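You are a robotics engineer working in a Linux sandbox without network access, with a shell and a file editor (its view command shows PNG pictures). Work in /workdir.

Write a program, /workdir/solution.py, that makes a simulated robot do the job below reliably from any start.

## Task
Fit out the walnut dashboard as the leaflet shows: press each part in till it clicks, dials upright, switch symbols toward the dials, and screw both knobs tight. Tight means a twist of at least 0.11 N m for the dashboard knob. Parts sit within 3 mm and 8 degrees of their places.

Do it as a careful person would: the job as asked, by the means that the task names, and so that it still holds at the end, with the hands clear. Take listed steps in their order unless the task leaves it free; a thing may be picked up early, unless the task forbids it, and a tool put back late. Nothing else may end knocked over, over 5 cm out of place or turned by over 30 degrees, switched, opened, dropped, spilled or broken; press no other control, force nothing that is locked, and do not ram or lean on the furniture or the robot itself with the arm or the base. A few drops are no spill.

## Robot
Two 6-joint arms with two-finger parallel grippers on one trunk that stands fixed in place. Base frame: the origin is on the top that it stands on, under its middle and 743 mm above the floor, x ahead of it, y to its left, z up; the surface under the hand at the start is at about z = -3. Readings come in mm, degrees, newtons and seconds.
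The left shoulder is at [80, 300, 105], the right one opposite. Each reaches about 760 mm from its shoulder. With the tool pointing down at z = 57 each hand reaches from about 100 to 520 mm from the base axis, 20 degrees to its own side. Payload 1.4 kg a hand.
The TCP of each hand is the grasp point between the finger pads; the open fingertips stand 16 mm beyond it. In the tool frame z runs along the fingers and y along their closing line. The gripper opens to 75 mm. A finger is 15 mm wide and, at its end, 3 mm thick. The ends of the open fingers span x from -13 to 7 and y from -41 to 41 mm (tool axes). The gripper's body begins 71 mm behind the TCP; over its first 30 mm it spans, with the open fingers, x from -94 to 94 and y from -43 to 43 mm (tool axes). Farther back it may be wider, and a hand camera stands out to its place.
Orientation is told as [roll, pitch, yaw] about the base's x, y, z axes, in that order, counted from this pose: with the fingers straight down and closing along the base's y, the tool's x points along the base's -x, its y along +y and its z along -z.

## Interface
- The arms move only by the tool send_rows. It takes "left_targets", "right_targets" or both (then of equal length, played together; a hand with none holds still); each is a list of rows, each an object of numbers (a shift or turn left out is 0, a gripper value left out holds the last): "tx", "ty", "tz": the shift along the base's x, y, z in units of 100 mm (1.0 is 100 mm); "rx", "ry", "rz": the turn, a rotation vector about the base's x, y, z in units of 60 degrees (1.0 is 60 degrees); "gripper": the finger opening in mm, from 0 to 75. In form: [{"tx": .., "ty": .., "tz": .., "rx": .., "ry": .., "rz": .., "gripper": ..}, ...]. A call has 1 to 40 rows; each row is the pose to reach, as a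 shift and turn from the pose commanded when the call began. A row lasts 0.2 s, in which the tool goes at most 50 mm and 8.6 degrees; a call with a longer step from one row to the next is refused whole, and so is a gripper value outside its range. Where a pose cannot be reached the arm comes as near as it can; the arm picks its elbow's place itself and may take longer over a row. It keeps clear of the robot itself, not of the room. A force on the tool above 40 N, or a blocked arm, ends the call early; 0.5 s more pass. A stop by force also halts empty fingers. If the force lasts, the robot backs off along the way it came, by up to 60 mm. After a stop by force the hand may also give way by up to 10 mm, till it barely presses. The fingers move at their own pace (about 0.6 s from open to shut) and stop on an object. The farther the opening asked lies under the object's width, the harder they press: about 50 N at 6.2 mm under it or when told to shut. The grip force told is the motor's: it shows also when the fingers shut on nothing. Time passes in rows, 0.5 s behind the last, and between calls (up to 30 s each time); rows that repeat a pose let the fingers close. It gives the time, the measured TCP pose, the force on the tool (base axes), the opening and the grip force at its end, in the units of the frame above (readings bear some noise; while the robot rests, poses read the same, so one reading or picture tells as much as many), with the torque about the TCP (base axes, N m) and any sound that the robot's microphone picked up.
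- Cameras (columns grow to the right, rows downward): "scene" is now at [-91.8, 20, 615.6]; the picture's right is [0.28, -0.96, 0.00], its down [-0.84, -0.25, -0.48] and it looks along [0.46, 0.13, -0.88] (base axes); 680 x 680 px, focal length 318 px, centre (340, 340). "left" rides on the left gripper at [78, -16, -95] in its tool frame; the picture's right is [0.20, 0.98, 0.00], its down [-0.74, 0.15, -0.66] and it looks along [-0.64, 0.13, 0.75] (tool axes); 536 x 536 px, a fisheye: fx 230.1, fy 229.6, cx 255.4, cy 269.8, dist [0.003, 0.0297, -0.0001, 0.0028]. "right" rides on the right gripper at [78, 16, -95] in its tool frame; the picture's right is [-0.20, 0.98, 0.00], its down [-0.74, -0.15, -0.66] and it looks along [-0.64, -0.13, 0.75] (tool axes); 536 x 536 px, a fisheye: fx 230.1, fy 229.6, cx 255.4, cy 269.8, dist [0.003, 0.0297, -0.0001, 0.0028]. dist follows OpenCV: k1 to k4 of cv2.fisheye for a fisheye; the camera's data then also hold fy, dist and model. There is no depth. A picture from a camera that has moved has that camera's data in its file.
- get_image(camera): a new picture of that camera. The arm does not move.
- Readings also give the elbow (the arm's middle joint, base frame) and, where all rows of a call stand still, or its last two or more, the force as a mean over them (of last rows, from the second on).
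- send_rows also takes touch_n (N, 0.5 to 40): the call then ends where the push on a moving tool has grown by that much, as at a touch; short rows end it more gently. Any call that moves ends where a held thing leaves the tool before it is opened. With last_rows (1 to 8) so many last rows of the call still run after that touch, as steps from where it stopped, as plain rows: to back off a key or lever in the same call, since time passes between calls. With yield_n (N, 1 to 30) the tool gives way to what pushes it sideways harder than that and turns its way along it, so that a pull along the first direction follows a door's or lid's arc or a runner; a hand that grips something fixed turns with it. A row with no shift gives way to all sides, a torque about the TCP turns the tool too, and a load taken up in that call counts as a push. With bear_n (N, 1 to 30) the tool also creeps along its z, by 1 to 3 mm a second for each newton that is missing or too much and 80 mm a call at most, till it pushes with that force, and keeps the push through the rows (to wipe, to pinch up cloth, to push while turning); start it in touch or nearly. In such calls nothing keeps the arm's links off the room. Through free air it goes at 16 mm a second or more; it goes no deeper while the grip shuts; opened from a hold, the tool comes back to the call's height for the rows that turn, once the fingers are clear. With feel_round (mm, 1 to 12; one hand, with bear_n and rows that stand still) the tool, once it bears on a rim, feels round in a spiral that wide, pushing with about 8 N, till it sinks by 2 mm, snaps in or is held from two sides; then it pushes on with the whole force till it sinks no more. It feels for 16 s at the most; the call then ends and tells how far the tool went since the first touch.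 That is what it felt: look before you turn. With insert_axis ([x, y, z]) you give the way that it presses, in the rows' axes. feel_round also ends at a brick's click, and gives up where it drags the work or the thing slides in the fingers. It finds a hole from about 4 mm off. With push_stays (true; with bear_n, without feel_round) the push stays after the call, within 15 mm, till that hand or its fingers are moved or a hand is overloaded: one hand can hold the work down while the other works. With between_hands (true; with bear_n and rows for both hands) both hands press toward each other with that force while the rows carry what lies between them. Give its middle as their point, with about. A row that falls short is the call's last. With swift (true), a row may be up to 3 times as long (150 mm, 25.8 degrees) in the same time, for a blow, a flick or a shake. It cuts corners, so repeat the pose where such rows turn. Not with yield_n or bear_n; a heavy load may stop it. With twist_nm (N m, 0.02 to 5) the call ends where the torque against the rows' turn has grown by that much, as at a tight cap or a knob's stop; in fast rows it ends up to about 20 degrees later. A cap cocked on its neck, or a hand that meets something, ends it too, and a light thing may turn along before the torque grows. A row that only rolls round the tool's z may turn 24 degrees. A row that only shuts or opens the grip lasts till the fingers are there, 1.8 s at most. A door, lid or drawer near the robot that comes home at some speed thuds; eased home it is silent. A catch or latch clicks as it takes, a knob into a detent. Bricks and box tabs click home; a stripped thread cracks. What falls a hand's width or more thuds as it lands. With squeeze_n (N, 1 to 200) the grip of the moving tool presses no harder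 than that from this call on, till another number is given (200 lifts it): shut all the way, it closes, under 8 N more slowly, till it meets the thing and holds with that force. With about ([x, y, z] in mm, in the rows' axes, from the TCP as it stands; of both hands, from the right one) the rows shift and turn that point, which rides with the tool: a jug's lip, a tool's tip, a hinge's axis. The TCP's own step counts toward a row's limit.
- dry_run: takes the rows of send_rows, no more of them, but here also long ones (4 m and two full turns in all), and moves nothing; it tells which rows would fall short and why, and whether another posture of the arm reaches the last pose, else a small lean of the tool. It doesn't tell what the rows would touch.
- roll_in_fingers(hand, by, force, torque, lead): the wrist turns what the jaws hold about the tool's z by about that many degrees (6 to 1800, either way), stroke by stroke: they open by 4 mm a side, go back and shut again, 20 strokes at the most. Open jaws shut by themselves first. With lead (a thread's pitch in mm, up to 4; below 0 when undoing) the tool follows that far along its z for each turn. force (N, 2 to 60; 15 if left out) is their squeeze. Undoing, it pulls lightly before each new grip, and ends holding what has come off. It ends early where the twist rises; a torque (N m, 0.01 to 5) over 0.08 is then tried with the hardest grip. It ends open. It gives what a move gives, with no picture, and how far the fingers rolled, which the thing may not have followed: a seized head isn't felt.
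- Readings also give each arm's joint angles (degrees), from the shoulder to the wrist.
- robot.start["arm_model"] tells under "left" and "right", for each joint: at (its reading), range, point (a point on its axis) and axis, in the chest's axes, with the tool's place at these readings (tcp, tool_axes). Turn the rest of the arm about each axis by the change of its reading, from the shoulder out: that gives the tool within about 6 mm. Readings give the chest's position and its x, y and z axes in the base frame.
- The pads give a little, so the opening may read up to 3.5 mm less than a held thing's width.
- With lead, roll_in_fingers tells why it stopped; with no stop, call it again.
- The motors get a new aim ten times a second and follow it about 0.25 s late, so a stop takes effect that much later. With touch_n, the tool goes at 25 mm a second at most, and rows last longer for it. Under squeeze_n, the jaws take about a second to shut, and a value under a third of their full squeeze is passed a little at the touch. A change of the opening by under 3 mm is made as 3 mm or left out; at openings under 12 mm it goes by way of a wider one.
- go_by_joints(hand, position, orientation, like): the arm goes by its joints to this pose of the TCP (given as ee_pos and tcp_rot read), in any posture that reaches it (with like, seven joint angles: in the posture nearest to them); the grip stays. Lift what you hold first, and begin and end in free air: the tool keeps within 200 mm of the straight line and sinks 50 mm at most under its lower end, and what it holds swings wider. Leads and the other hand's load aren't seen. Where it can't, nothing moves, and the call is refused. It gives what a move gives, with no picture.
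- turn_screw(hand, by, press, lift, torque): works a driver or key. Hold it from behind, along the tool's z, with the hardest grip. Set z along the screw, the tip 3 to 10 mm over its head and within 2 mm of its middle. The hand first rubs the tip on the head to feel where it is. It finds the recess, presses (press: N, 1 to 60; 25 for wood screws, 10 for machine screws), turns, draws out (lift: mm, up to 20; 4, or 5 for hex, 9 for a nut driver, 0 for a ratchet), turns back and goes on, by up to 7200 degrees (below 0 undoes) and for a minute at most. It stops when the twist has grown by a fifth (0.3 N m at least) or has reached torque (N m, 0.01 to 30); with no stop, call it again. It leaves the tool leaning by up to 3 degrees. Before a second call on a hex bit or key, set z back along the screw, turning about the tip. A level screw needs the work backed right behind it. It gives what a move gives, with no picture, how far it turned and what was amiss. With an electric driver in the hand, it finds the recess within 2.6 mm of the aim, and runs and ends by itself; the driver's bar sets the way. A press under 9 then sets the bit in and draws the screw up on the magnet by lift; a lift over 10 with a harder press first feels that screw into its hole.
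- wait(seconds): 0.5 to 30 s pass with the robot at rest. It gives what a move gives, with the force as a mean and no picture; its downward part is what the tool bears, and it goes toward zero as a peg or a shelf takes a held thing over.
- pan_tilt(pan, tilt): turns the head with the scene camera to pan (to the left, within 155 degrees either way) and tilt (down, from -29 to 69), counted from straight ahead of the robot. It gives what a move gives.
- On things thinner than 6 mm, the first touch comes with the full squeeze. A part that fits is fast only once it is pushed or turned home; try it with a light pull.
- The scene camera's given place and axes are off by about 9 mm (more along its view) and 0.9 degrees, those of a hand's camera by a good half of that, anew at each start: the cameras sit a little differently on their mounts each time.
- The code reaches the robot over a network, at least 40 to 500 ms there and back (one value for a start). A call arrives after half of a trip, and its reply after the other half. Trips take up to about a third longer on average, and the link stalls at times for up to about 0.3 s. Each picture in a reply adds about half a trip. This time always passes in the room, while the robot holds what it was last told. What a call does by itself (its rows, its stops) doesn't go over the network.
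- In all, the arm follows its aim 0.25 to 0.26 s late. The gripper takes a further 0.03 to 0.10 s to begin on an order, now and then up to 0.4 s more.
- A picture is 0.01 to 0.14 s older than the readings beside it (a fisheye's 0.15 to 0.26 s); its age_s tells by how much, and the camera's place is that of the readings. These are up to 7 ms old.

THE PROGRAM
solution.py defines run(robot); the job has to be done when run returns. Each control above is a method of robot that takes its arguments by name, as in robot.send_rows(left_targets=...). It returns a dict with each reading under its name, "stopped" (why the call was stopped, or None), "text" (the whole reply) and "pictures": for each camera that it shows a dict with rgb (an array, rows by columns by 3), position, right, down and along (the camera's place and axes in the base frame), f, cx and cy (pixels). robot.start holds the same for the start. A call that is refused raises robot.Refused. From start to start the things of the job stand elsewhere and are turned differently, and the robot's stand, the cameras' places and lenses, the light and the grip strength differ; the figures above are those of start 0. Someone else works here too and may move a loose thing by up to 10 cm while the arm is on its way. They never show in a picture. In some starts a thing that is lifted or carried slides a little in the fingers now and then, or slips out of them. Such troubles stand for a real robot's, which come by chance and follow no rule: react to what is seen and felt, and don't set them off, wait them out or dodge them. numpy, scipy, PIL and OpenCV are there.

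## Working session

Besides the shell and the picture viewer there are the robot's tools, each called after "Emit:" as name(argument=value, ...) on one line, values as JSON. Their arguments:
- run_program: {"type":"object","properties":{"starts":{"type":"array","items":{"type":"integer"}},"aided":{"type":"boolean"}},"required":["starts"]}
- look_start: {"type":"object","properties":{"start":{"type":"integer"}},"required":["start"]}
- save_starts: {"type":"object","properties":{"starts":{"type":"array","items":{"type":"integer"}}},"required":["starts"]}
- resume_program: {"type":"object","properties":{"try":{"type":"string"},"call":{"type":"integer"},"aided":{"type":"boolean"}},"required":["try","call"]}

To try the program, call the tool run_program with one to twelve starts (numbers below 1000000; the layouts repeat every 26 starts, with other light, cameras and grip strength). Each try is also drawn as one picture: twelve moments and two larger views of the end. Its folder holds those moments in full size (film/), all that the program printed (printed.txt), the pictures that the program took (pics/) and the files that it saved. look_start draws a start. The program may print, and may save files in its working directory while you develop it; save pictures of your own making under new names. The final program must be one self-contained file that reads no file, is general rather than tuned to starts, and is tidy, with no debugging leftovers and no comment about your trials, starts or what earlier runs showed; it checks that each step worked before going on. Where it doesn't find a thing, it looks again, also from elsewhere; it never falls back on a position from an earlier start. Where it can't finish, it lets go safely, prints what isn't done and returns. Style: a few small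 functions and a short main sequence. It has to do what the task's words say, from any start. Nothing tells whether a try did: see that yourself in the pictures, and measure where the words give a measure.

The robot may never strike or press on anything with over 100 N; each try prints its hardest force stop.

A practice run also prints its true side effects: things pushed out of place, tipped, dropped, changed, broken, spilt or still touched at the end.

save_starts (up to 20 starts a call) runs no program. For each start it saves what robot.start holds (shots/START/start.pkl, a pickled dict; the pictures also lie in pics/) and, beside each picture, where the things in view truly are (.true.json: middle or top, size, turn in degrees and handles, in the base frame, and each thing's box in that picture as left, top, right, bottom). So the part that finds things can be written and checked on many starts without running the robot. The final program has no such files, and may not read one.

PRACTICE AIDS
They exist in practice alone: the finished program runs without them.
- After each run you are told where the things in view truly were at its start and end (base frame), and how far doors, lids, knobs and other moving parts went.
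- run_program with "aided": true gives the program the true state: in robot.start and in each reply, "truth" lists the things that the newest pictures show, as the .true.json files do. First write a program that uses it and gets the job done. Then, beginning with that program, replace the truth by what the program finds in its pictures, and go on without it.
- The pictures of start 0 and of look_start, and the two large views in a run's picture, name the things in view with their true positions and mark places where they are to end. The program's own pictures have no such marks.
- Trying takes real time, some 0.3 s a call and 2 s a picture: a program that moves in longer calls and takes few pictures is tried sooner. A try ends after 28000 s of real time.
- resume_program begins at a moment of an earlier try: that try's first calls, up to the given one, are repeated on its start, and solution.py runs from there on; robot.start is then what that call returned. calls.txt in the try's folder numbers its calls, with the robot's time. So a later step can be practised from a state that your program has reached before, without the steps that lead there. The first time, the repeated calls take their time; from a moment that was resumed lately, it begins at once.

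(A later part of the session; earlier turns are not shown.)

```bash
cd /workdir/dev; wc -l src/*.py; cat src/10_geometry.py src/20_shapes.py src/25_parts.py
```

```text
   95 src/10_geometry.py
   72 src/20_shapes.py
   99 src/25_parts.py
  171 src/30_arm.py
  140 src/40_view.py
  179 src/50_finding.py
  225 src/60_cell.py
   96 src/70_planning.py
   99 src/80_skills.py
 1176 total
"""Fit out the walnut dashboard: dials, vents, lamps, switches, lighter, knobs.

Lengths are in mm and angles in radians; a pose is a 4 x 4 matrix in the base frame.
"""
import itertools

import cv2
import numpy as np
from scipy import ndimage, optimize
from scipy.spatial.transform import Rotation

DEG = np.pi / 180
X, Y, Z = range(3)
inv, norm = np.linalg.inv, np.linalg.norm


# ---------------------------------------------------------------- geometry

def shift(x=0.0, y=0.0, z=0.0):
    p = np.stack(np.broadcast_arrays(x, y, z), -1)
    pose = np.tile(np.eye(4), p.shape[:-1] + (1, 1))
    pose[..., :3, 3] = p
    return pose


def turn(axis, angle):
    i, j = (axis + 1) % 3, (axis + 2) % 3
    pose = np.tile(np.eye(4), np.shape(angle) + (1, 1))
    pose[..., i, i] = pose[..., j, j] = np.cos(angle)
    pose[..., j, i] = np.sin(angle)
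    pose[..., i, j] = -np.sin(angle)
    return pose


def nudge(v):
    """The pose of a shift v[:3] and a rotation vector v[3:]."""
    pose = shift(*v[:3])
    pose[:3, :3] = cv2.Rodrigues(np.array(v[3:], float))[0]
    return pose


def carry(pose, points):
    """Points (n x 3, or a single one) moved by one pose or by each of many."""
    points = np.asarray(points, float)
    if points.ndim == 1:
        return pose[..., :3, :3] @ points + pose[..., :3, 3]
    return points @ np.swapaxes(pose[..., :3, :3], -1, -2) + pose[..., None, :3, 3]


def rotvec(a, b):
    """The turn from pose b to pose a, in base axes."""
    return Rotation.from_matrix(a[..., :3, :3] @ np.swapaxes(b[..., :3, :3], -1, -2)).as_rotvec()


def grid(*axes):
    return np.array(list(itertools.product(*axes)), float)


def wrap(angle):
    return (angle + np.pi) % (2 * np.pi) - np.pi


# ---------------------------------------------------------------- the arm's chain

LOW = DEG * np.array([-148, -88, 2, -88, -88, -118])
HIGH = DEG * np.array([148, 118, 175, 88, 88, 118])
UPPER_ARM, FOREARM, WRIST, ELBOW_BEND = 264.0, 252.3, 74.0, 13.77 * DEG
TOOL = np.array([44.0, 0.0, 166.3])


def chain(base, q):
    """The frames of the six links and of the tool at joint angles q."""
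    q = np.moveaxis(q, -1, 0)
    steps = [base @ turn(Z, q[0]), shift(20) @ turn(Y, q[1]),
             shift(z=UPPER_ARM) @ turn(Y, q[2] - ELBOW_BEND),
             shift(z=FOREARM) @ turn(Y, q[3] + ELBOW_BEND),
             shift(z=WRIST) @ turn(X, q[4]), turn(Z, q[5]), shift(*TOOL)]
    return list(itertools.accumulate(steps, np.matmul))


def solve(base, pose):
    """The joint angles for a tool pose; NaN where it is too far away."""
    x, y, z = np.moveaxis(carry(pose, -TOOL) - base[:3, 3], -1, 0)
    heading = np.arctan2(y, x)
    m = turn(Z, -heading) @ pose
    pitch = np.arctan2(m[..., 0, 2], m[..., 2, 2]) % (2 * np.pi)
    r, h = np.hypot(x, y) - 20 - WRIST * np.sin(pitch), z - WRIST * np.cos(pitch)
    c = (r * r + h * h - UPPER_ARM ** 2 - FOREARM ** 2) / (2 * UPPER_ARM * FOREARM)
    bend = np.arccos(np.where(abs(c) < 1, c, np.nan))
    lift = np.arctan2(r, h) - np.arctan2(FOREARM * np.sin(bend), UPPER_ARM + FOREARM * c)
    elbow = bend + ELBOW_BEND
    return np.stack([heading, lift, elbow, pitch - lift - elbow, -np.arcsin(np.clip(m[..., 1, 2], -1, 1)),
                     np.arctan2(m[..., 1, 0], m[..., 1, 1])], -1)


# ---------------------------------------------------------------- the gripper

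DOWN = turn(Y, np.pi)
OPEN = 75.0
# A finger's cross-sections in the tool frame: z, x of its back edge, thickness.
FINGER = np.array([(16, -2, 2), (0, -14, 5.5), (-20, -32, 10.5), (-38, -58, 17), (-58, -90, 24)])
FINGER_FRONT = 7.5
# Balls that fill a finger (x, y from its pad, z, radius) and the rest of the hand (x, y, z, radius).
FINGER_BALLS = np.array([(5.5, 1.5, 14, 2), (-1, 1.5, 14, 2), (4.5, 2.5, 6, 3), (-7, 2.5, 5, 3), (3, 4, -5, 4.5),
                         (-15, 4, -7, 4.5), (1, 6, -20, 7), (-28, 6, -22, 6), (-2, 9, -38, 10), (-46, 8, -39, 9),
                         (-4, 13, -57, 14), (-34, 13, -57, 14), (-64, 12, -54, 12), (-82, 7, -59, 10),
                         (-82, 18, -59, 10)])
HAND_BALLS = np.array([(x, y, -77, 14) for x in (-84, -44, -4) for y in (-31, 0, 31)]
                      + [(-44, 0, z, 32) for z in (-105, -140, -175)]
                      + [(-82, 0, -98, 18), (10, 5, -122, 10), (45, 10, -119, 10)])


def hand_balls(width, side):
    """Balls (x, y, z, radius) that fill the hand and its camera, in the tool frame."""
    finger = FINGER_BALLS + [0, width / 2, 0, 0]
    return np.vstack([finger, finger * [1, -1, 1, 1], HAND_BALLS * [1, -side, 1, 1], [(89, -19 * side, -108, 25)]])


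def finger_outline(sign, width, sections=len(FINGER)):
    """A finger's rim as the hand's camera sees it: up the outer edge, back along the pad."""
    z, back, thickness = FINGER[:sections].T
    outer = np.c_[0 * z + FINGER_FRONT, sign * (width / 2 + thickness), z]
    inner = np.c_[back, 0 * z + sign * width / 2, z]
    return np.vstack([outer[::-1], [(FINGER_FRONT, sign * width / 2, z[0])], inner])


# ---------------------------------------------------------------- the dashboard

# The panel's frame: on its top, x to the right along the rows, y toward the dials.
PANEL_HALF, PANEL_HEIGHT, BENCH_HALF = (235, 95), 72.0, (585, 360)
LABELS = np.array([(x, 17, 0) for x in (-114, -38, 38, 114)] + [(x, -21, 0) for x in (-50, 0, 50)]
                  + [(x, -78, 0) for x in (-100, -50, 0, 50, 100)] + [(x, -68, 0) for x in (-200, -148, 190)], float)
LABEL_SIZE = np.array([30, 7.5])
STUDS = [(-200, -44), (-148, -44)]
LEAFLET_HALF, LEAFLET_LENGTH, LEAFLET_LEAN = 210, 297, 30 * DEG


class Box:
    """An obstacle: a box about the origin of its pose, its upright edges rounded."""

    def __init__(self, pose, half, rounding=0.0):
        self.pose, self.half, self.rounding = pose, np.array(half, float), rounding

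    def distance(self, points):
        p = abs(carry(inv(self.pose), points)) - self.half
        x, y, z = p[..., 0] + self.rounding, p[..., 1] + self.rounding, p[..., 2]
        side = np.hypot(np.maximum(x, 0), np.maximum(y, 0)) + np.minimum(np.maximum(x, y), 0) - self.rounding
        return np.hypot(np.maximum(side, 0), np.maximum(z, 0)) + np.minimum(np.maximum(side, z), 0)

    def blocks(self, eye, points):
        """Whether the box lies between the eye and each point."""
        a, b = carry(inv(self.pose), eye), carry(inv(self.pose), points)
        near, far = np.sort([(sign * self.half - a) / (b - a + 1e-9) for sign in (-1, 1)], 0)
        return np.maximum(near.max(-1), 0) < np.minimum(far.min(-1), 1)


def clearance(centres, radii, boxes):
    """The least gap between any ball and any box, for each set of balls (up to 60 mm)."""
    gap = np.full(centres.shape[:-1], 60.0)
    for box in boxes:
        extent = abs(box.pose[:3, :3]) @ box.half + 60 + radii.max()
        near = ((abs(centres[..., 0] - box.pose[0, 3]) < extent[0]) & (abs(centres[..., 1] - box.pose[1, 3]) < extent[1])
                & (abs(centres[..., 2] - box.pose[2, 3]) < extent[2]))
        gap[near] = np.minimum(gap[near], box.distance(centres[near]) - np.broadcast_to(radii, gap.shape)[near])
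    return gap.min(-1)


# ---------------------------------------------------------------- the parts

BLACK, PAINT, CREAM, METAL = range(4)


class Shape:
    """A body stacked along z from rings: (z, half width, finish up to the next ring).

    z = 0 rests on the panel once the part is home. With oblong, it has corners and is that much longer in y.
    """

    def __init__(self, name, rings, rests, oblong=None):
        self.name, self.oblong = name, oblong
        self.z, self.r, finishes = np.array(rings, float).T
        self.bottom, self.top = self.z[0], self.z[-1]
        self.half = np.array([self.r.max(), self.r.max() + (oblong or 0), (self.top - self.bottom) / 2])
        self.middle = np.array([0, 0, self.bottom + self.half[2]])
        cuts = np.ceil(np.hypot(np.diff(self.z), np.diff(self.r)) / 4)
        steps = np.concatenate([i + np.arange(n) / n for i, n in enumerate(cuts)] + [[len(cuts)]])
        z, r = (np.interp(steps, np.arange(len(rings)), column)[:, None] for column in (self.z, self.r))
        x, y = np.cos(np.arange(41) * np.pi / 20), np.sin(np.arange(41) * np.pi / 20)
        if oblong:
            x, y = [x, y] / np.maximum(abs(x), abs(y))
        self.mesh(np.stack([r * x, (r + (oblong or 0)) * y, z + 0 * x], -1), finishes[steps[:-1].astype(int)])
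        poses = [turn(Y, tilt * DEG) @ turn(Z, spin * DEG) @ shift(*-self.middle) for tilt, spin in rests]
        self.rests = [shift(z=-carry(pose, self.edges)[:, 2].min()) @ pose for pose in poses]

    def mesh(self, corners, finishes):
        """Facets with their areas and finishes, and the edges between each two of them."""
        a, b, c, d = corners[:-1, :-1], corners[:-1, 1:], corners[1:, 1:], corners[1:, :-1]
        self.facets, self.areas = (a + b + c + d).reshape(-1, 3) / 4, np.cross(c - a, d - b).reshape(-1, 3) / 2
        self.finishes = np.repeat(finishes, a.shape[1]).astype(int)
        index = np.arange(len(self.facets)).reshape(a.shape[:2])
        self.edges = np.concatenate([b + c, (c + d)[:-1]]).reshape(-1, 3) / 2
        self.spans = np.concatenate([c - b, (c - d)[:-1]]).reshape(-1, 3)
        self.between = np.stack([np.r_[index, index[:-1]].ravel(), np.r_[np.roll(index, -1, 1), index[1:]].ravel()])

    def exposed(self, points, eye):
        """Whether the body leaves the line from each point to the eye free."""
        rays = (eye - points) / norm(eye - points, axis=1, keepdims=True)
        x, y, z = (points + rays * np.array([1, 2, 4, 7, 10, 14, 19, 25, 32, 40])[:, None, None]).T
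        r = np.maximum(abs(x), abs(y) - self.oblong) if self.oblong else np.hypot(x, y)
        return (r > np.interp(z, self.z, self.r, 0, 0) - 0.4).all(1)

    def aspect(self, eye):
        """What an eye sees: the outlines' edges, and the facets with their apparent areas."""
        rays = eye - self.facets
        areas = (self.areas * rays).sum(1) / norm(rays, axis=1)
        looks = np.where(areas > 0, self.finishes, -1)[self.between]
        edges, facets = np.flatnonzero(looks[0] != looks[1]), np.flatnonzero(areas > 0)[::2]
        facets = facets[self.exposed(self.facets[facets], eye)]
        return edges[self.exposed(self.edges[edges], eye)], facets, 2 * areas[facets]


def bezelled(body, rim):
    return [(-34, 0, body), (-34, 24, body), (-32, 25.7, body), (0, 25.7, rim), (0, 29, rim), (8.5, 29, rim), (9.5, 28, rim)]


# Rests are (tilt, spin) in degrees; the first is how the part is delivered.
DIAL = Shape("dial", bezelled(PAINT, METAL) + [(9.5, 24.3, BLACK), (9.5, 19, PAINT), (9.5, 14.5, BLACK), (9.5, 0, BLACK)],
             [(0, 0), (85, 0), (180, 0)])
VENT = Shape("vent", bezelled(BLACK, BLACK) + [(9.5, 5, METAL), (9.5, 0, METAL)], [(0, 0), (85, 0), (180, 0)])
LAMP = Shape("lamp", [(-21.5, 0, BLACK), (-21.5, 4.7, BLACK), (-19.5, 5.9, BLACK), (0, 5.9, METAL), (0, 9.4, METAL),
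                      (2.5, 9.4, METAL), (2.5, 9, PAINT), (10, 8.7, PAINT), (13, 7.5, PAINT), (14.2, 5, PAINT),
                      (14.2, 0, PAINT)], [(90, 0), (79, 0), (0, 0), (180, 0)])
SWITCH = Shape("switch", [(-25, 0, BLACK), (-25, 9.6, BLACK), (0, 9.8, PAINT), (0, 12.5, PAINT), (7.5, 12.5, PAINT),
                          (7.5, 9, PAINT), (11.6, 9, PAINT), (11.6, 0, PAINT)],
               [(84, 0), (83, 90), (0, 0), (180, 0)], oblong=4.2)
LIGHTER = Shape("lighter", [(-25.7, 0, METAL), (-25.7, 9.5, METAL), (-24, 10.4, METAL), (0, 10.4, METAL),
                            (0, 13.3, METAL), (14, 13.3, METAL), (16, 11.7, METAL), (16, 9.5, BLACK), (16, 0, BLACK)],
                [(83, 0), (0, 0), (180, 0)])
KNOB = Shape("knob", [(0, 0, BLACK), (0, 7, BLACK), (10, 7, BLACK), (10, 14, BLACK), (24, 14, BLACK), (26, 12, BLACK),
                      (26, 8.5, CREAM), (26, 0, CREAM)], [(0, 0), (90, 0), (180, 0)])
BLOCK = Shape("block", [(0, 0, PAINT), (0, 20, PAINT), (26, 20, PAINT), (26, 0, PAINT)], [(0, 0)], 50)

HUES = {"red": (0, 13), "wooden": (27, 11), "yellow": (47, 11), "green": (135, 35), "blue": (220, 30)}
# The leaflet's steps: shape, colour and place on the panel.
JOBS = [(DIAL, "yellow", -114, 54), (DIAL, "blue", -38, 54), (DIAL, "green", 38, 54), (DIAL, "red", 114, 54),
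        (VENT, "black", -190, 54), (VENT, "black", 190, 54),
        (LAMP, "green", -50, -5), (LAMP, "red", 0, -5), (LAMP, "blue", 50, -5),
        (SWITCH, "white", -100, -52), (SWITCH, "blue", -50, -52), (SWITCH, "red", 0, -52),
        (SWITCH, "green", 50, -52), (SWITCH, "yellow", 100, -52), (LIGHTER, "chrome", 190, -44),
        (KNOB, "black", *STUDS[0]), (KNOB, "black", *STUDS[1])]


class Part:
    def __init__(self, shape, colour, *place):
        self.shape, self.colour, self.place = shape, colour, place
        self.name = f"{colour} {shape.name}"
        self.pose, self.done = None, False

    def centre(self):
        return carry(self.pose, self.shape.middle)

    def box(self):
        shape = self.shape
        return Box(self.pose @ shift(*shape.middle), shape.half, 0 if shape.oblong else shape.half[0])
```

```bash
cd /workdir/dev; cat src/30_arm.py src/40_view.py
```

```text
# ---------------------------------------------------------------- an arm

# The spread of what calibration finds: joint zeros, camera shift and turn, base shift and lean.
ERROR_SPREAD = np.r_[DEG * np.array([1, 0.7, 0.7, 2, 2, 2]), [6] * 3, [0.5 * DEG] * 3, [8, 8, 4], [1.2 * DEG] * 2]
SAG = DEG * np.array([0, 1.7, 0.3, 2.1, 2.6, 0]) / 1000  # per mm of the hand's lever
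WRIST_PLAY, BASE_PLAY = DEG * np.array([0, 0, 0, 0.1, 0.14, 0]), 0.11 * DEG
FINGERTIP_WEIGHT = np.array([0.3, 0.1])


class Setback(Exception):
    """A step did not work; the part has to be looked for and tried again."""


class Arm:
    def __init__(self, robot, name):
        self.robot, self.name = robot, name
        model, picture = robot.start["arm_model"][name], robot.start["pictures"][name]
        self.base = shift(*model["point"][0][:2], round(robot.start["chest position"][2]) + model["point"][1][2])
        self.side = np.sign(self.base[1, 3])
        self.errors = np.zeros(len(ERROR_SPREAD))
        self.held, self.load = None, np.zeros((0, 4))
        self.sounds, self.q = [], None
        self.note(robot.start)
        self.aim = self.read_pose
        self.lens = Lens(picture)
        self.mount = inv(self.read_pose) @ camera_pose(picture)
        self.rest = DEG * np.array([25 * self.side, -35, 110, 60, 0, 0])

    def note(self, reply):
        self.reply = reply
        roll, pitch, yaw = DEG * np.array(reply[self.name + "_tcp_rot"])
        self.read_pose = shift(*reply[self.name + "_ee_pos"]) @ turn(Z, yaw) @ turn(Y, pitch) @ turn(X, roll) @ DOWN
        self.width = reply[self.name + "_width"]
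        self.force = np.array(reply[self.name + "_wrist_force"])
        self.follow(self.read_pose)

    def follow(self, read_pose):
        """Take the joint angles from a reading; the first link trails its motor by the gear's play."""
        q = solve(self.base, read_pose)
        if self.q is not None:
            q[0] = np.clip(self.q[0], q[0] - BASE_PLAY, q[0] + BASE_PLAY)
        if np.isfinite(q).all():
            self.q = q

    # The calibrated model.

    def sag(self, q):
        links = chain(self.base, q)
        weight = carry(links[5], [5, 0, 70])
        lever = np.stack([np.cross(weight - link[..., :3, 3], link[..., :3, axis])[..., 2]
                          for link, axis in zip(links, (Z, Y, Y, Y, X, Z))], -1)
        return SAG * lever + WRIST_PLAY * np.tanh(lever / 8)

    def true_base(self):
        return self.base @ nudge(np.r_[self.errors[12:], 0])

    def true_mount(self):
        return shift(*self.errors[6:9]) @ self.mount @ nudge(np.r_[0, 0, 0, self.errors[9:12]])

    def links(self, q):
        return chain(self.true_base(), q + self.errors[:6] + self.sag(q))

    def tool(self):
        return self.links(self.q)[-1]

    def aimed(self):
        return self.links(solve(self.base, self.aim))[-1]

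    def joints(self, pose, spare=2 * DEG):
        """The angles to command for a true tool pose; NaN where the arm cannot take it."""
        q = solve(np.eye(4), inv(self.true_base()) @ pose) - self.errors[:6]
        q = q - self.sag(q)
        fits = ((q > LOW + spare) & (q < HIGH - spare)).all(-1) & (q[..., 2] > ELBOW_BEND + 10 * DEG + spare)
        return np.where(fits[..., None], q, np.nan)

    def balls(self, q, width=None):
        """Centres and radii of balls that fill the hand, its load and the arm from the elbow on."""
        links = chain(self.true_base(), q + self.errors[:6])
        sets = [(links[6], np.vstack([hand_balls(self.width if width is None else width, self.side), self.load])),
                (links[3], np.array([(-70, 0, WRIST, 42), (0, 0, 0, 45), (-45, 0, 25, 35)])),
                (links[2], np.array([(-25, 0, z, 48) for z in (0, 65, 130, 190)]))]
        return np.concatenate([carry(link, b[:, :3]) for link, b in sets], -2), np.concatenate([b[:, 3] for _, b in sets])

    def boxes(self, q=None):
        """Boxes round the shoulder, the upper arm, the forearm and the hand."""
        links = self.links(self.q if q is None else q)
        return [Box(self.true_base() @ shift(z=-30), (62, 62, 75), 55),
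                Box(links[1] @ shift(z=UPPER_ARM / 2), (40, 45, UPPER_ARM / 2 + 30), 30),
                Box(links[2] @ shift(-25, 0, FOREARM / 2), (50, 50, FOREARM / 2 + 45), 30),
                Box(links[6] @ shift(0, 0, -110), (115, 60, 126), 30)]

    def self_gap(self, q):
        """The gap between the hand and the arm's own upper link."""
        links, hand = chain(self.base, q), hand_balls(OPEN, self.side)
        upper = Box(shift(z=UPPER_ARM / 2), (40, 45, UPPER_ARM / 2 + 30), 30)
        return (upper.distance(carry(inv(links[1]) @ links[6], hand[:, :3])) - hand[:, 3]).min(-1)

    # Moves.

    def call(self, control, **arguments):
        try:
            reply = getattr(self.robot, control)(**arguments)
        except self.robot.Refused as refusal:
            raise Setback(f"{control} was refused: {refusal}") from refusal
        self.note(reply)
        self.sounds += [line for line in reply["text"].splitlines() if "click" in line]
        return reply

    def send(self, poses, gripper=None, **options):
        """Command poses as rows, and a moment to come to rest. False if the call ended early."""
        poses = [*poses, poses[-1], poses[-1]]
        for first in range(0, len(poses), 40):
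            batch = np.array(poses[first:first + 40])
            steps = np.c_[(batch - self.aim)[:, :3, 3] / 100, rotvec(batch, self.aim) / (60 * DEG)]
            rows = [dict(zip(("tx", "ty", "tz", "rx", "ry", "rz"), step)) for step in steps.tolist()]
            if gripper is not None:
                rows[0]["gripper"] = float(np.clip(gripper, 0, OPEN))
            reply = self.call("send_rows", **{self.name + "_targets": rows}, **options)
            if reply["stopped"] or "out of reach" in reply["text"]:
                self.aim = self.read_pose
                return False
            self.aim = batch[-1]
        return True

    def resync(self):
        """In free air, make the commanded pose known again."""
        self.aim = self.read_pose
        self.call("go_by_joints", hand=self.name, position=self.reply[self.name + "_ee_pos"],
                  orientation=self.reply[self.name + "_tcp_rot"])

    def sweep(self, stations, gripper=None, pace=1.0):
        """Go through joint stations, easing in and out."""
        stations = np.vstack([self.q, *stations])
        q = np.concatenate([np.linspace(a, b, 200) for a, b in zip(stations, stations[1:])])
        poses = chain(self.base, q)[-1]
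        effort = np.r_[0, np.cumsum(np.maximum(norm(np.diff(poses[:, :3, 3], axis=0), axis=1) / 42,
                                               norm(rotvec(poses[1:], poses[:-1]), axis=1) / (7.2 * DEG)))] / pace
        count = int(effort[-1]) + 3
        speed = np.minimum(np.minimum(np.arange(count) + 1, count - np.arange(count)), 3)
        marks = np.cumsum(speed) / speed.sum() * effort[-1]
        rows = chain(self.base, np.stack([np.interp(marks, effort, column) for column in q.T], -1))[-1]
        if not self.send(rows, gripper):
            raise Setback("the arm was stopped on its way")

    def line(self, pose, step=12.0, gripper=None, **options):
        """Aim the true tool straight to a pose, as far as the arm can follow."""
        start = self.aimed()
        move, spin = (pose - start)[:3, 3], start[:3, :3].T @ rotvec(pose, start)
        count = int(max(norm(move) / step, norm(spin) / (5 * DEG))) + 1
        q = self.joints(np.array([shift(*move * t) @ start @ nudge(np.r_[0, 0, 0, spin * t])
                                  for t in np.arange(1, count + 1) / count]), 0)
        return self.send(chain(self.base, q[np.isfinite(q[:, 0])])[-1], gripper, **options)

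    def glide(self, x=0.0, y=0.0, z=0.0, **options):
        return self.line(shift(x, y, z) @ self.aimed(), **options)

    def settle(self, pose, point, within, tries=6):
        """Work off the joints' friction till a point of the tool is where the pose puts it, within (aside, high)."""
        for attempt in range(tries + 1):
            tool = self.tool()
            miss, twist = carry(pose, point) - carry(tool, point), rotvec(pose, tool)
            off = np.array([norm(miss[:2]), abs(miss[2])]) > within
            if attempt == tries or norm(miss) > 20 or not (off.any() or norm(twist) > 1 * DEG):
                return miss
            pivot = shift(*carry(self.aimed(), point))
            self.line(pivot @ nudge(np.r_[miss * [0.8, 0.8, 0.55], 0.7 * twist]) @ inv(pivot) @ self.aimed())

    def grip(self, opening, **options):
        self.send([self.aim], opening, **options)


# ---------------------------------------------------------------- pictures

def camera_pose(picture):
    pose = shift(*picture["position"])
    pose[:3, :3] = Rotation.from_matrix(np.c_[picture["right"], picture["down"], picture["along"]]).as_matrix()
    return pose


def sample(image, pixels, how=cv2.INTER_LINEAR):
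    """The image's values at an array of (column, row) places."""
    flat = np.asarray(pixels, np.float32).reshape(-1, 2)
    table = np.pad(flat, ((0, 1024 - len(flat) % 1024), (0, 0))).reshape(-1, 1024, 2)
    values = cv2.remap(image, table, None, how).reshape((-1,) + image.shape[2:])
    return values[:len(flat)].reshape(np.shape(pixels)[:-1] + image.shape[2:])


def plane(xs, ys):
    return np.stack(np.broadcast_arrays(xs[None], ys[:, None], 0.0), -1)


def peak(values):
    """The place (between samples) and the height of the maximum along the last axis."""
    i = np.argmax(values[..., 1:-1], -1) + 1
    a, b, c = (np.take_along_axis(values, i[..., None] + k, -1)[..., 0] for k in (-1, 0, 1))
    return i + np.clip(0.5 * (a - c) / np.minimum(a - 2 * b + c, -1e-9), -1, 1), b


class Lens:
    def __init__(self, picture):
        self.focal = np.array([picture["f"], picture["fy"]])
        self.centre = np.array([picture["cx"], picture["cy"]])
        self.bend = np.r_[picture["dist"][::-1], 1]
        self.shape = picture["rgb"].shape[:2]

    def project(self, points):
        off = np.hypot(points[..., 0], points[..., 1]) + 1e-9
        angle = np.arctan2(off, points[..., 2])
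        scale = angle * np.polyval(self.bend, angle ** 2) / off
        return points[..., :2] * scale[..., None] * self.focal + self.centre


def open_field(arm, width):
    """The pixels of a hand's camera that its own gripper leaves free."""
    def pixels(points):
        return arm.lens.project(carry(inv(arm.true_mount()), points)).round().astype(np.int32)

    free = cv2.circle(np.zeros(arm.lens.shape, np.uint8), arm.lens.centre.round().astype(int).tolist(), 268, 1, -1)
    for sign in (-1, 1):
        root = [(-90, sign * width / 2, -75), (FINGER_FRONT, sign * (width / 2 + 24), -75)]
        cv2.fillPoly(free, [pixels(np.vstack([finger_outline(sign, width), root]))], 0)
    free[pixels([(-90, 0, -62), (7, 0, -62)])[:, 1].min():] = 0
    return cv2.erode(free, np.ones((7, 7), np.uint8), borderValue=0)


class View:
    """A picture from a hand's camera, with the joint angles at which it was taken."""

    def __init__(self, arm, rgb, screens):
        self.arm, self.rgb, self.screens, self.q, self.width = arm, rgb, screens, arm.q, arm.width
        self.place()

    def place(self):
        self.tool = self.arm.links(self.q)[-1]
        self.camera = self.tool @ self.arm.true_mount()
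        self.field = open_field(self.arm, self.width)

    def colours(self, pixels):
        """In units of the table's grey."""
        return sample(self.rgb, pixels) / self.arm.grey

    def project(self, points):
        return self.arm.lens.project(carry(inv(self.camera), points))

    def shows(self, points, boxes=()):
        seen = sample(self.field, self.project(points), cv2.INTER_NEAREST) > 0
        for box in [*self.screens, *boxes]:
            seen &= ~box.blocks(self.camera[:3, 3], points)
        return seen


# ---------------------------------------------------------------- calibration marks

def find_labels(view, panel, half):
    """Where the view shows grey name plates on the wood, in the panel's frame."""
    redness = view.rgb[..., 0].astype(np.float32) - view.rgb[..., 2]

    def look(image, points):
        return sample(image, view.project(carry(panel, points)), cv2.INTER_CUBIC)

    area = plane(np.arange(-half[0], half[0]), np.arange(-half[1], half[1]))
    plate = np.pad(np.zeros((7, 29), np.float32), ((3, 3), (6, 6)), constant_values=1)
    likeness = cv2.matchTemplate(look(redness, area), plate, cv2.TM_CCOEFF_NORMED)
    found = []
    for row, column in np.argwhere((likeness > 0.65) & (likeness == ndimage.maximum_filter(likeness, (11, 31)))):
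        centre = area[row + 6, column + 20]
        patch = look(redness, centre + plane(np.arange(-80, 81) / 4, np.arange(-30, 31) / 4))
        ends = []
        for profile in (patch[22:39].mean(0), patch[:, 36:125].mean(1)):
            slope, middle = ndimage.gaussian_filter1d(profile, 3, order=1), len(profile) // 2
            ends.append([peak(-slope[middle::-1]), peak(slope[middle:])])
        reach, contrast = np.moveaxis(ends, -1, 0)
        rim = centre + grid([-17.5, 0, 17.5], [-5.5, 5.5], [0])
        if ((abs(reach.sum(1) / 4 / LABEL_SIZE - 1) < [0.2, 0.35]).all() and contrast.min() > 0.6
                and look(view.rgb, rim).max() < 240 and look(redness, rim).min() > 12):
            found.append(centre + np.r_[(reach[:, 1] - reach[:, 0]) / 8, 0])
    return np.reshape(found, (-1, 3))


def name_labels(points):
    """For found plates, the index of each in LABELS (or -1), from their pattern alone."""
    seen, known = points @ [1, 1j, 0], LABELS @ [1, 1j, 0]
    i, j, k, m = np.indices((len(seen), len(seen), len(known), len(known))).reshape(4, -1)
    scale = (known[k] - known[m]) / (seen[i] - seen[j] + 1e-9)
    keep = (abs(scale - 1) < 0.3) & (k < m)
    if keep.any():
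        misses = abs((scale[keep, None] * (seen - seen[i[keep], None]) + known[k[keep], None])[..., None] - known)
        best = misses[np.maximum(0, 1 - (misses.min(2) / 8) ** 2).sum(1).argmax()]
        if (best.min(1) < 8).sum() >= 8:
            return np.where(best.min(1) < 8, best.argmin(1), -1)
    return np.full(len(seen), -1)


def find_fingertips(arm, views):
    """The open fingers' tips (tool frame) and their pixels; all else blurs in the mean picture."""
    grey = np.mean([view.rgb[..., 0] for view in views], 0).astype(np.float32)
    steps = np.arange(-20, 20.1, 0.25)
    offsets, tips, pixels = grid(steps, steps), [], []
    for sign in (-1, 1):
        rim = finger_outline(sign, OPEN, 3)
        corners = arm.lens.project(carry(inv(arm.true_mount()), rim))
        score = 0
        for a, b in zip(corners, corners[1:]):
            outward = sign * (b - a)[::-1] * [-1, 1] / norm(b - a)
            places = np.linspace(a, b, int(norm(b - a) / 2) + 3)[1:-1] + offsets[:, None]
            score += np.tanh((sample(grey, places + outward) - sample(grey, places - outward)) / 60).sum(1)
        tips.append(rim[3])
        pixels.append(corners[3] + offsets[np.argmax(score)])
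    return np.array(tips), np.array(pixels)
```

```bash
cd /workdir/dev; cat src/50_finding.py
```

```text
# ---------------------------------------------------------------- finding parts

PITCH = 1.5  # of the grid on which places are tried
RESTING = np.array([3, 3, 0, 0, 0, 0.2])  # the spread of a pose on a level top


def evidence(rgb, colour):
    """From -1 to 1, how much each pixel (1 = the table's grey) looks like each finish."""
    hue, saturation, value = cv2.split(cv2.cvtColor(rgb, cv2.COLOR_RGB2HSV))
    vivid = np.clip((saturation * value / (value + 0.15) - 0.22) / 0.1, -1, 1)
    black = np.minimum((0.66 - value) / 0.22, -vivid)
    cream = np.minimum((value + 2.5 * (rgb[..., 1] - rgb[..., 2]) - 1.15) / 0.2, (0.4 - saturation) / 0.1)
    paint = cream
    if colour in HUES:
        middle, spread = HUES[colour]
        paint = np.minimum(vivid, (spread - abs((hue - middle + 180) % 360 - 180)) / 3)
    glint = cv2.morphologyEx(value, cv2.MORPH_GRADIENT, np.ones((3, 3))) / 0.15 - 0.5
    return np.clip([black, paint, cream, np.minimum(np.minimum(glint, 0.5 - vivid), 0.7 - black)], -1, 1)


def edge_field(rgb):
    """The strength of edges (0 to 1) times the cosine and sine of twice their direction."""
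    rgb = cv2.GaussianBlur(np.log(rgb + 0.25), (0, 0), 0.7)
    rows, columns = np.gradient(rgb, axis=(0, 1))
    field = ((rows - 1j * columns) ** 2).mean(-1)
    field /= abs(field) + 0.05 ** 2
    return [field.real, field.imag]


def match(view, part, poses, reach, boxes):
    """How well the view agrees with each pose, shifted over a grid: the score and its greatest possible value."""
    shape, eye = part.shape, view.camera[:3, 3]
    centre = carry(poses[0], shape.middle)
    size = int(1.5 * norm(shape.half) / PITCH) + 4
    steps = PITCH * np.arange(-size - reach, size + reach + 1)
    area = centre + plane(steps, steps)
    rgb, seen = view.colours(view.project(area)), view.shows(area, boxes)
    rgb /= np.clip(np.percentile(np.r_[rgb[seen, 1], 1], 65), 0.65, 1.3)
    layers = (np.array([*evidence(rgb, part.colour), *edge_field(rgb), seen]) * seen).astype(np.float32)
    windows = np.lib.stride_tricks.sliding_window_view(layers, (2 * reach + 1,) * 2, (1, 2))

    def cast(points):
        return ((eye + (points - eye) * (centre[2] - eye[2]) / (points[:, 2:] - eye[2]) - centre) / PITCH + size)[:, :2]

    results = []
    for pose in poses:
        edges, facets, areas = shape.aspect(carry(inv(pose), eye))
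        places = cast(carry(pose, shape.edges[edges]))
        spans = (cast(carry(pose, shape.edges[edges] + shape.spans[edges])) - places) @ [1, 1j]
        spans = PITCH * spans ** 2 / (abs(spans) + 1e-9)
        places = np.vstack([cast(carry(pose, shape.facets[facets])), places, places])
        columns, rows = np.clip(places.round().astype(int), 0, 2 * size).T
        kinds = np.r_[shape.finishes[facets], np.repeat([4, 5], len(edges))]
        weights = np.float32([np.r_[areas / 6, spans.real, spans.imag], np.r_[areas / 6, abs(spans), 0 * abs(spans)]])
        results.append([np.tensordot(w, windows[k, rows, columns], 1) for w, k in zip(weights, (kinds, 6))])
        results[-1][1] += 0.1 * weights[1].sum()
    return np.moveaxis(results, 1, 0)


def edge_misses(view, shape, poses, reach, boxes):
    """Across the first pose's outline: how far the picture's edges and the other poses' outlines lie from it."""
    edges = shape.aspect(carry(inv(poses[0]), view.camera[:3, 3]))[0]
    edges = edges[view.shows(carry(poses[0], shape.edges[edges]), boxes)]
    pixels = view.project(carry(poses, shape.edges[edges]))
    spans = view.project(carry(poses[0], shape.edges[edges] + shape.spans[edges])) - pixels[0]
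    lengths = norm(spans, axis=1) + 1e-9
    normals = spans[:, ::-1] * [1, -1] / lengths[:, None]
    steps = np.arange(-reach - 1, reach + 1.1, 0.5)
    places = pixels[0, :, None] + steps[:, None] * normals[:, None]
    lines = np.mean([view.colours(places + spans[:, None] * side) for side in (-0.33, 0, 0.33)], 0)
    slopes = norm(lines[:, 3:] - lines[:, :-3], axis=-1)
    middles = (steps[3:] + steps[:-3]) / 2
    where, height = peak(slopes * np.exp(-0.7 * (middles / reach) ** 2))
    weights = lengths * np.clip(height / 0.15 - 0.15, 0, 1)
    return ((pixels[1:] - pixels[0]) * normals).sum(-1).T, middles[0] + where / 2, weights


def refine(views, shape, pose, spread, axes=np.eye(4), boxes=(), reaches=(5, 4, 3, 2, 2)):
    """Draw a pose onto the pictures' edges, within a spread (3 shifts, 3 turns) along the given axes.

    Gives the pose and the share of its outline that lies on edges.
    """
    frame = shift(*carry(pose, shape.middle) - axes[:3, 3]) @ axes
    values, share = np.zeros(6), 0.0

    def moved(amounts):
        return frame @ nudge(amounts * spread) @ inv(frame) @ pose

    for reach in reaches:
        poses = np.array([moved(values + step) for step in np.r_[np.zeros((1, 6)), 0.01 * np.eye(6)]])
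        slopes, misses, weights = map(np.concatenate, zip(*[edge_misses(v, shape, poses, reach, boxes) for v in views]))
        slopes, step = slopes / 0.01, np.zeros(6)
        for scale in (reach, reach / 2, reach / 3, reach / 3):
            trusted = slopes.T * weights / 8 / (1 + ((misses - slopes @ step) / scale) ** 2)
            step = np.linalg.solve(trusted @ slopes + np.eye(6), trusted @ misses - values)
        values += step
        share = ((weights > 0) & (abs(misses - slopes @ step) < 0.9)).sum() / max(len(misses), 20)
    return moved(values), share


def search(views, part, place, rests, reach, boxes=()):
    """The likeliest poses of the part at rest near a place on a level top, each with its agreement (0 to 1)."""
    poses = []
    for rest in rests:
        period = 360 if abs(rest[2, 2]) < 0.9 else 180 if part.shape.oblong else 1
        poses += list(shift(*place) @ turn(Z, np.arange(0, period, 12) * DEG) @ rest)
    reach = int(reach / PITCH)
    score, most = sum(match(view, part, poses, reach, boxes) for view in views)
    score /= most
    tops = np.argwhere(score == ndimage.maximum_filter(score, 3))
    tops = tops[np.argsort(-score[tuple(tops.T)])[:4]]
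    return [(score[i, y, x], shift(PITCH * (x - reach), PITCH * (y - reach)) @ poses[i]) for i, y, x in tops]


def locate(views, part, place, rests, reach, boxes=()):
    """The agreement (0 to 1) and exact pose of the part near a place."""
    fits = []
    for score, rough in search(views, part, place, rests, reach, boxes):
        for slide in (0, -2, 2) if abs(rough[2, 2]) < 0.9 else [0]:
            pose, share = refine(views, part.shape, shift(*slide * rough[:2, 2]) @ rough, RESTING, boxes=boxes)
            fits.append((0.7 * score + 0.3 * share, pose))
    return max(fits, key=lambda fit: fit[0])


def standing_out(views, area, boxes):
    """The places of an area of the table that are not bare in the views."""
    total, count = 0, 0.3
    for view in views:
        rgb = view.rgb / view.arm.grey
        value = rgb.mean(-1)
        odd = np.clip(np.maximum(np.maximum(np.ptp(rgb, axis=-1) / 0.2 - 0.6, (0.6 - value) / 0.15),
                                 cv2.morphologyEx(value, cv2.MORPH_GRADIENT, np.ones((3, 3))) / 0.2 - 0.6), 0, 1)
        weight = view.shows(area, boxes) * (400 / norm(area - view.camera[:3, 3], axis=-1)) ** 4
        total, count = total + weight * sample(odd, view.project(area)), count + weight
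    odd = cv2.GaussianBlur((total / count) ** 2, (0, 0), 2.2)
    return area[(odd > 0.12) & (odd == ndimage.maximum_filter(odd, 7))]


def spot_parts(cell, views, area, rests):
    """Set the poses of the missing parts that the views show on an area of the table."""
    missing = [part for part in cell.parts if part.pose is None]
    known, fixed = [part.box() for part in cell.placed()], cell.fixtures()
    finds = []
    for place in standing_out(views, area + [0, 0, 10], known):
        near = sorted((view for view in views if view.shows(place)), key=lambda view: norm(view.camera[:3, 3] - place))
        if not near or any(box.distance(place) < 4 for box in known + fixed):
            continue
        patch = near[0].colours(near[0].project(place + plane(*[np.arange(-30, 30, PITCH)] * 2)))
        for part in {part.name: part for part in missing}.values():
            if part.colour not in HUES or (evidence(patch, part.colour)[PAINT] > 0).sum() > 10:
                reach = 12 + 0.6 * part.shape.half[1]
                finds.append((*locate(near[:3], part, place - [0, 0, 10], part.shape.rests[rests], reach), part.name))
    for score, pose, name in sorted(finds, key=lambda find: -find[0]):
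        part = next((part for part in missing if part.name == name and part.pose is None), None)
        boxes = [other.box() for other in cell.placed()] + fixed
        if part and score > 0.35 and all(box.distance(carry(pose, part.shape.middle)) > 5 for box in boxes):
            part.pose = pose
    return finds


def facing(views, part):
    """A standing dial's or switch's pose with its y toward the top of its face, and how clearly that shows."""
    shape = part.shape
    if shape is DIAL:
        angles = np.arange(0, 360, 2) * DEG
        ring = carry(part.pose @ turn(Z, angles), [(0, radius, shape.top) for radius in (15.7, 16.7, 17.7)])
        view = max(views, key=lambda view: view.shows(ring).mean() - norm(view.camera[:3, 3] - part.centre()) / 1e4)
        chroma = np.ptp(view.colours(view.project(ring)), axis=-1).mean(1)
        arc = np.clip(3 * chroma / np.percentile(chroma, 60) - 1, 0, 1) @ np.exp(1j * angles) / len(angles)
        return part.pose @ turn(Z, np.angle(arc)), 4 * abs(arc) * view.shows(ring).all()
    face = carry(part.pose, plane(np.arange(-6, 6.1, 0.5), np.arange(-11, 11.1, 0.5)) + [0, 0, shape.top])
    lean = 0
    for view in views:
        rgb = view.colours(view.project(face))
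        mark = norm(rgb - np.median(rgb, (0, 1)), axis=-1) / norm(np.median(rgb, (0, 1)))
        lean += view.shows(face).all() * (mark[-18:].mean() - mark[:18].mean())
    return part.pose @ turn(Z, np.pi * (lean < 0)), 10 * abs(lean)
```

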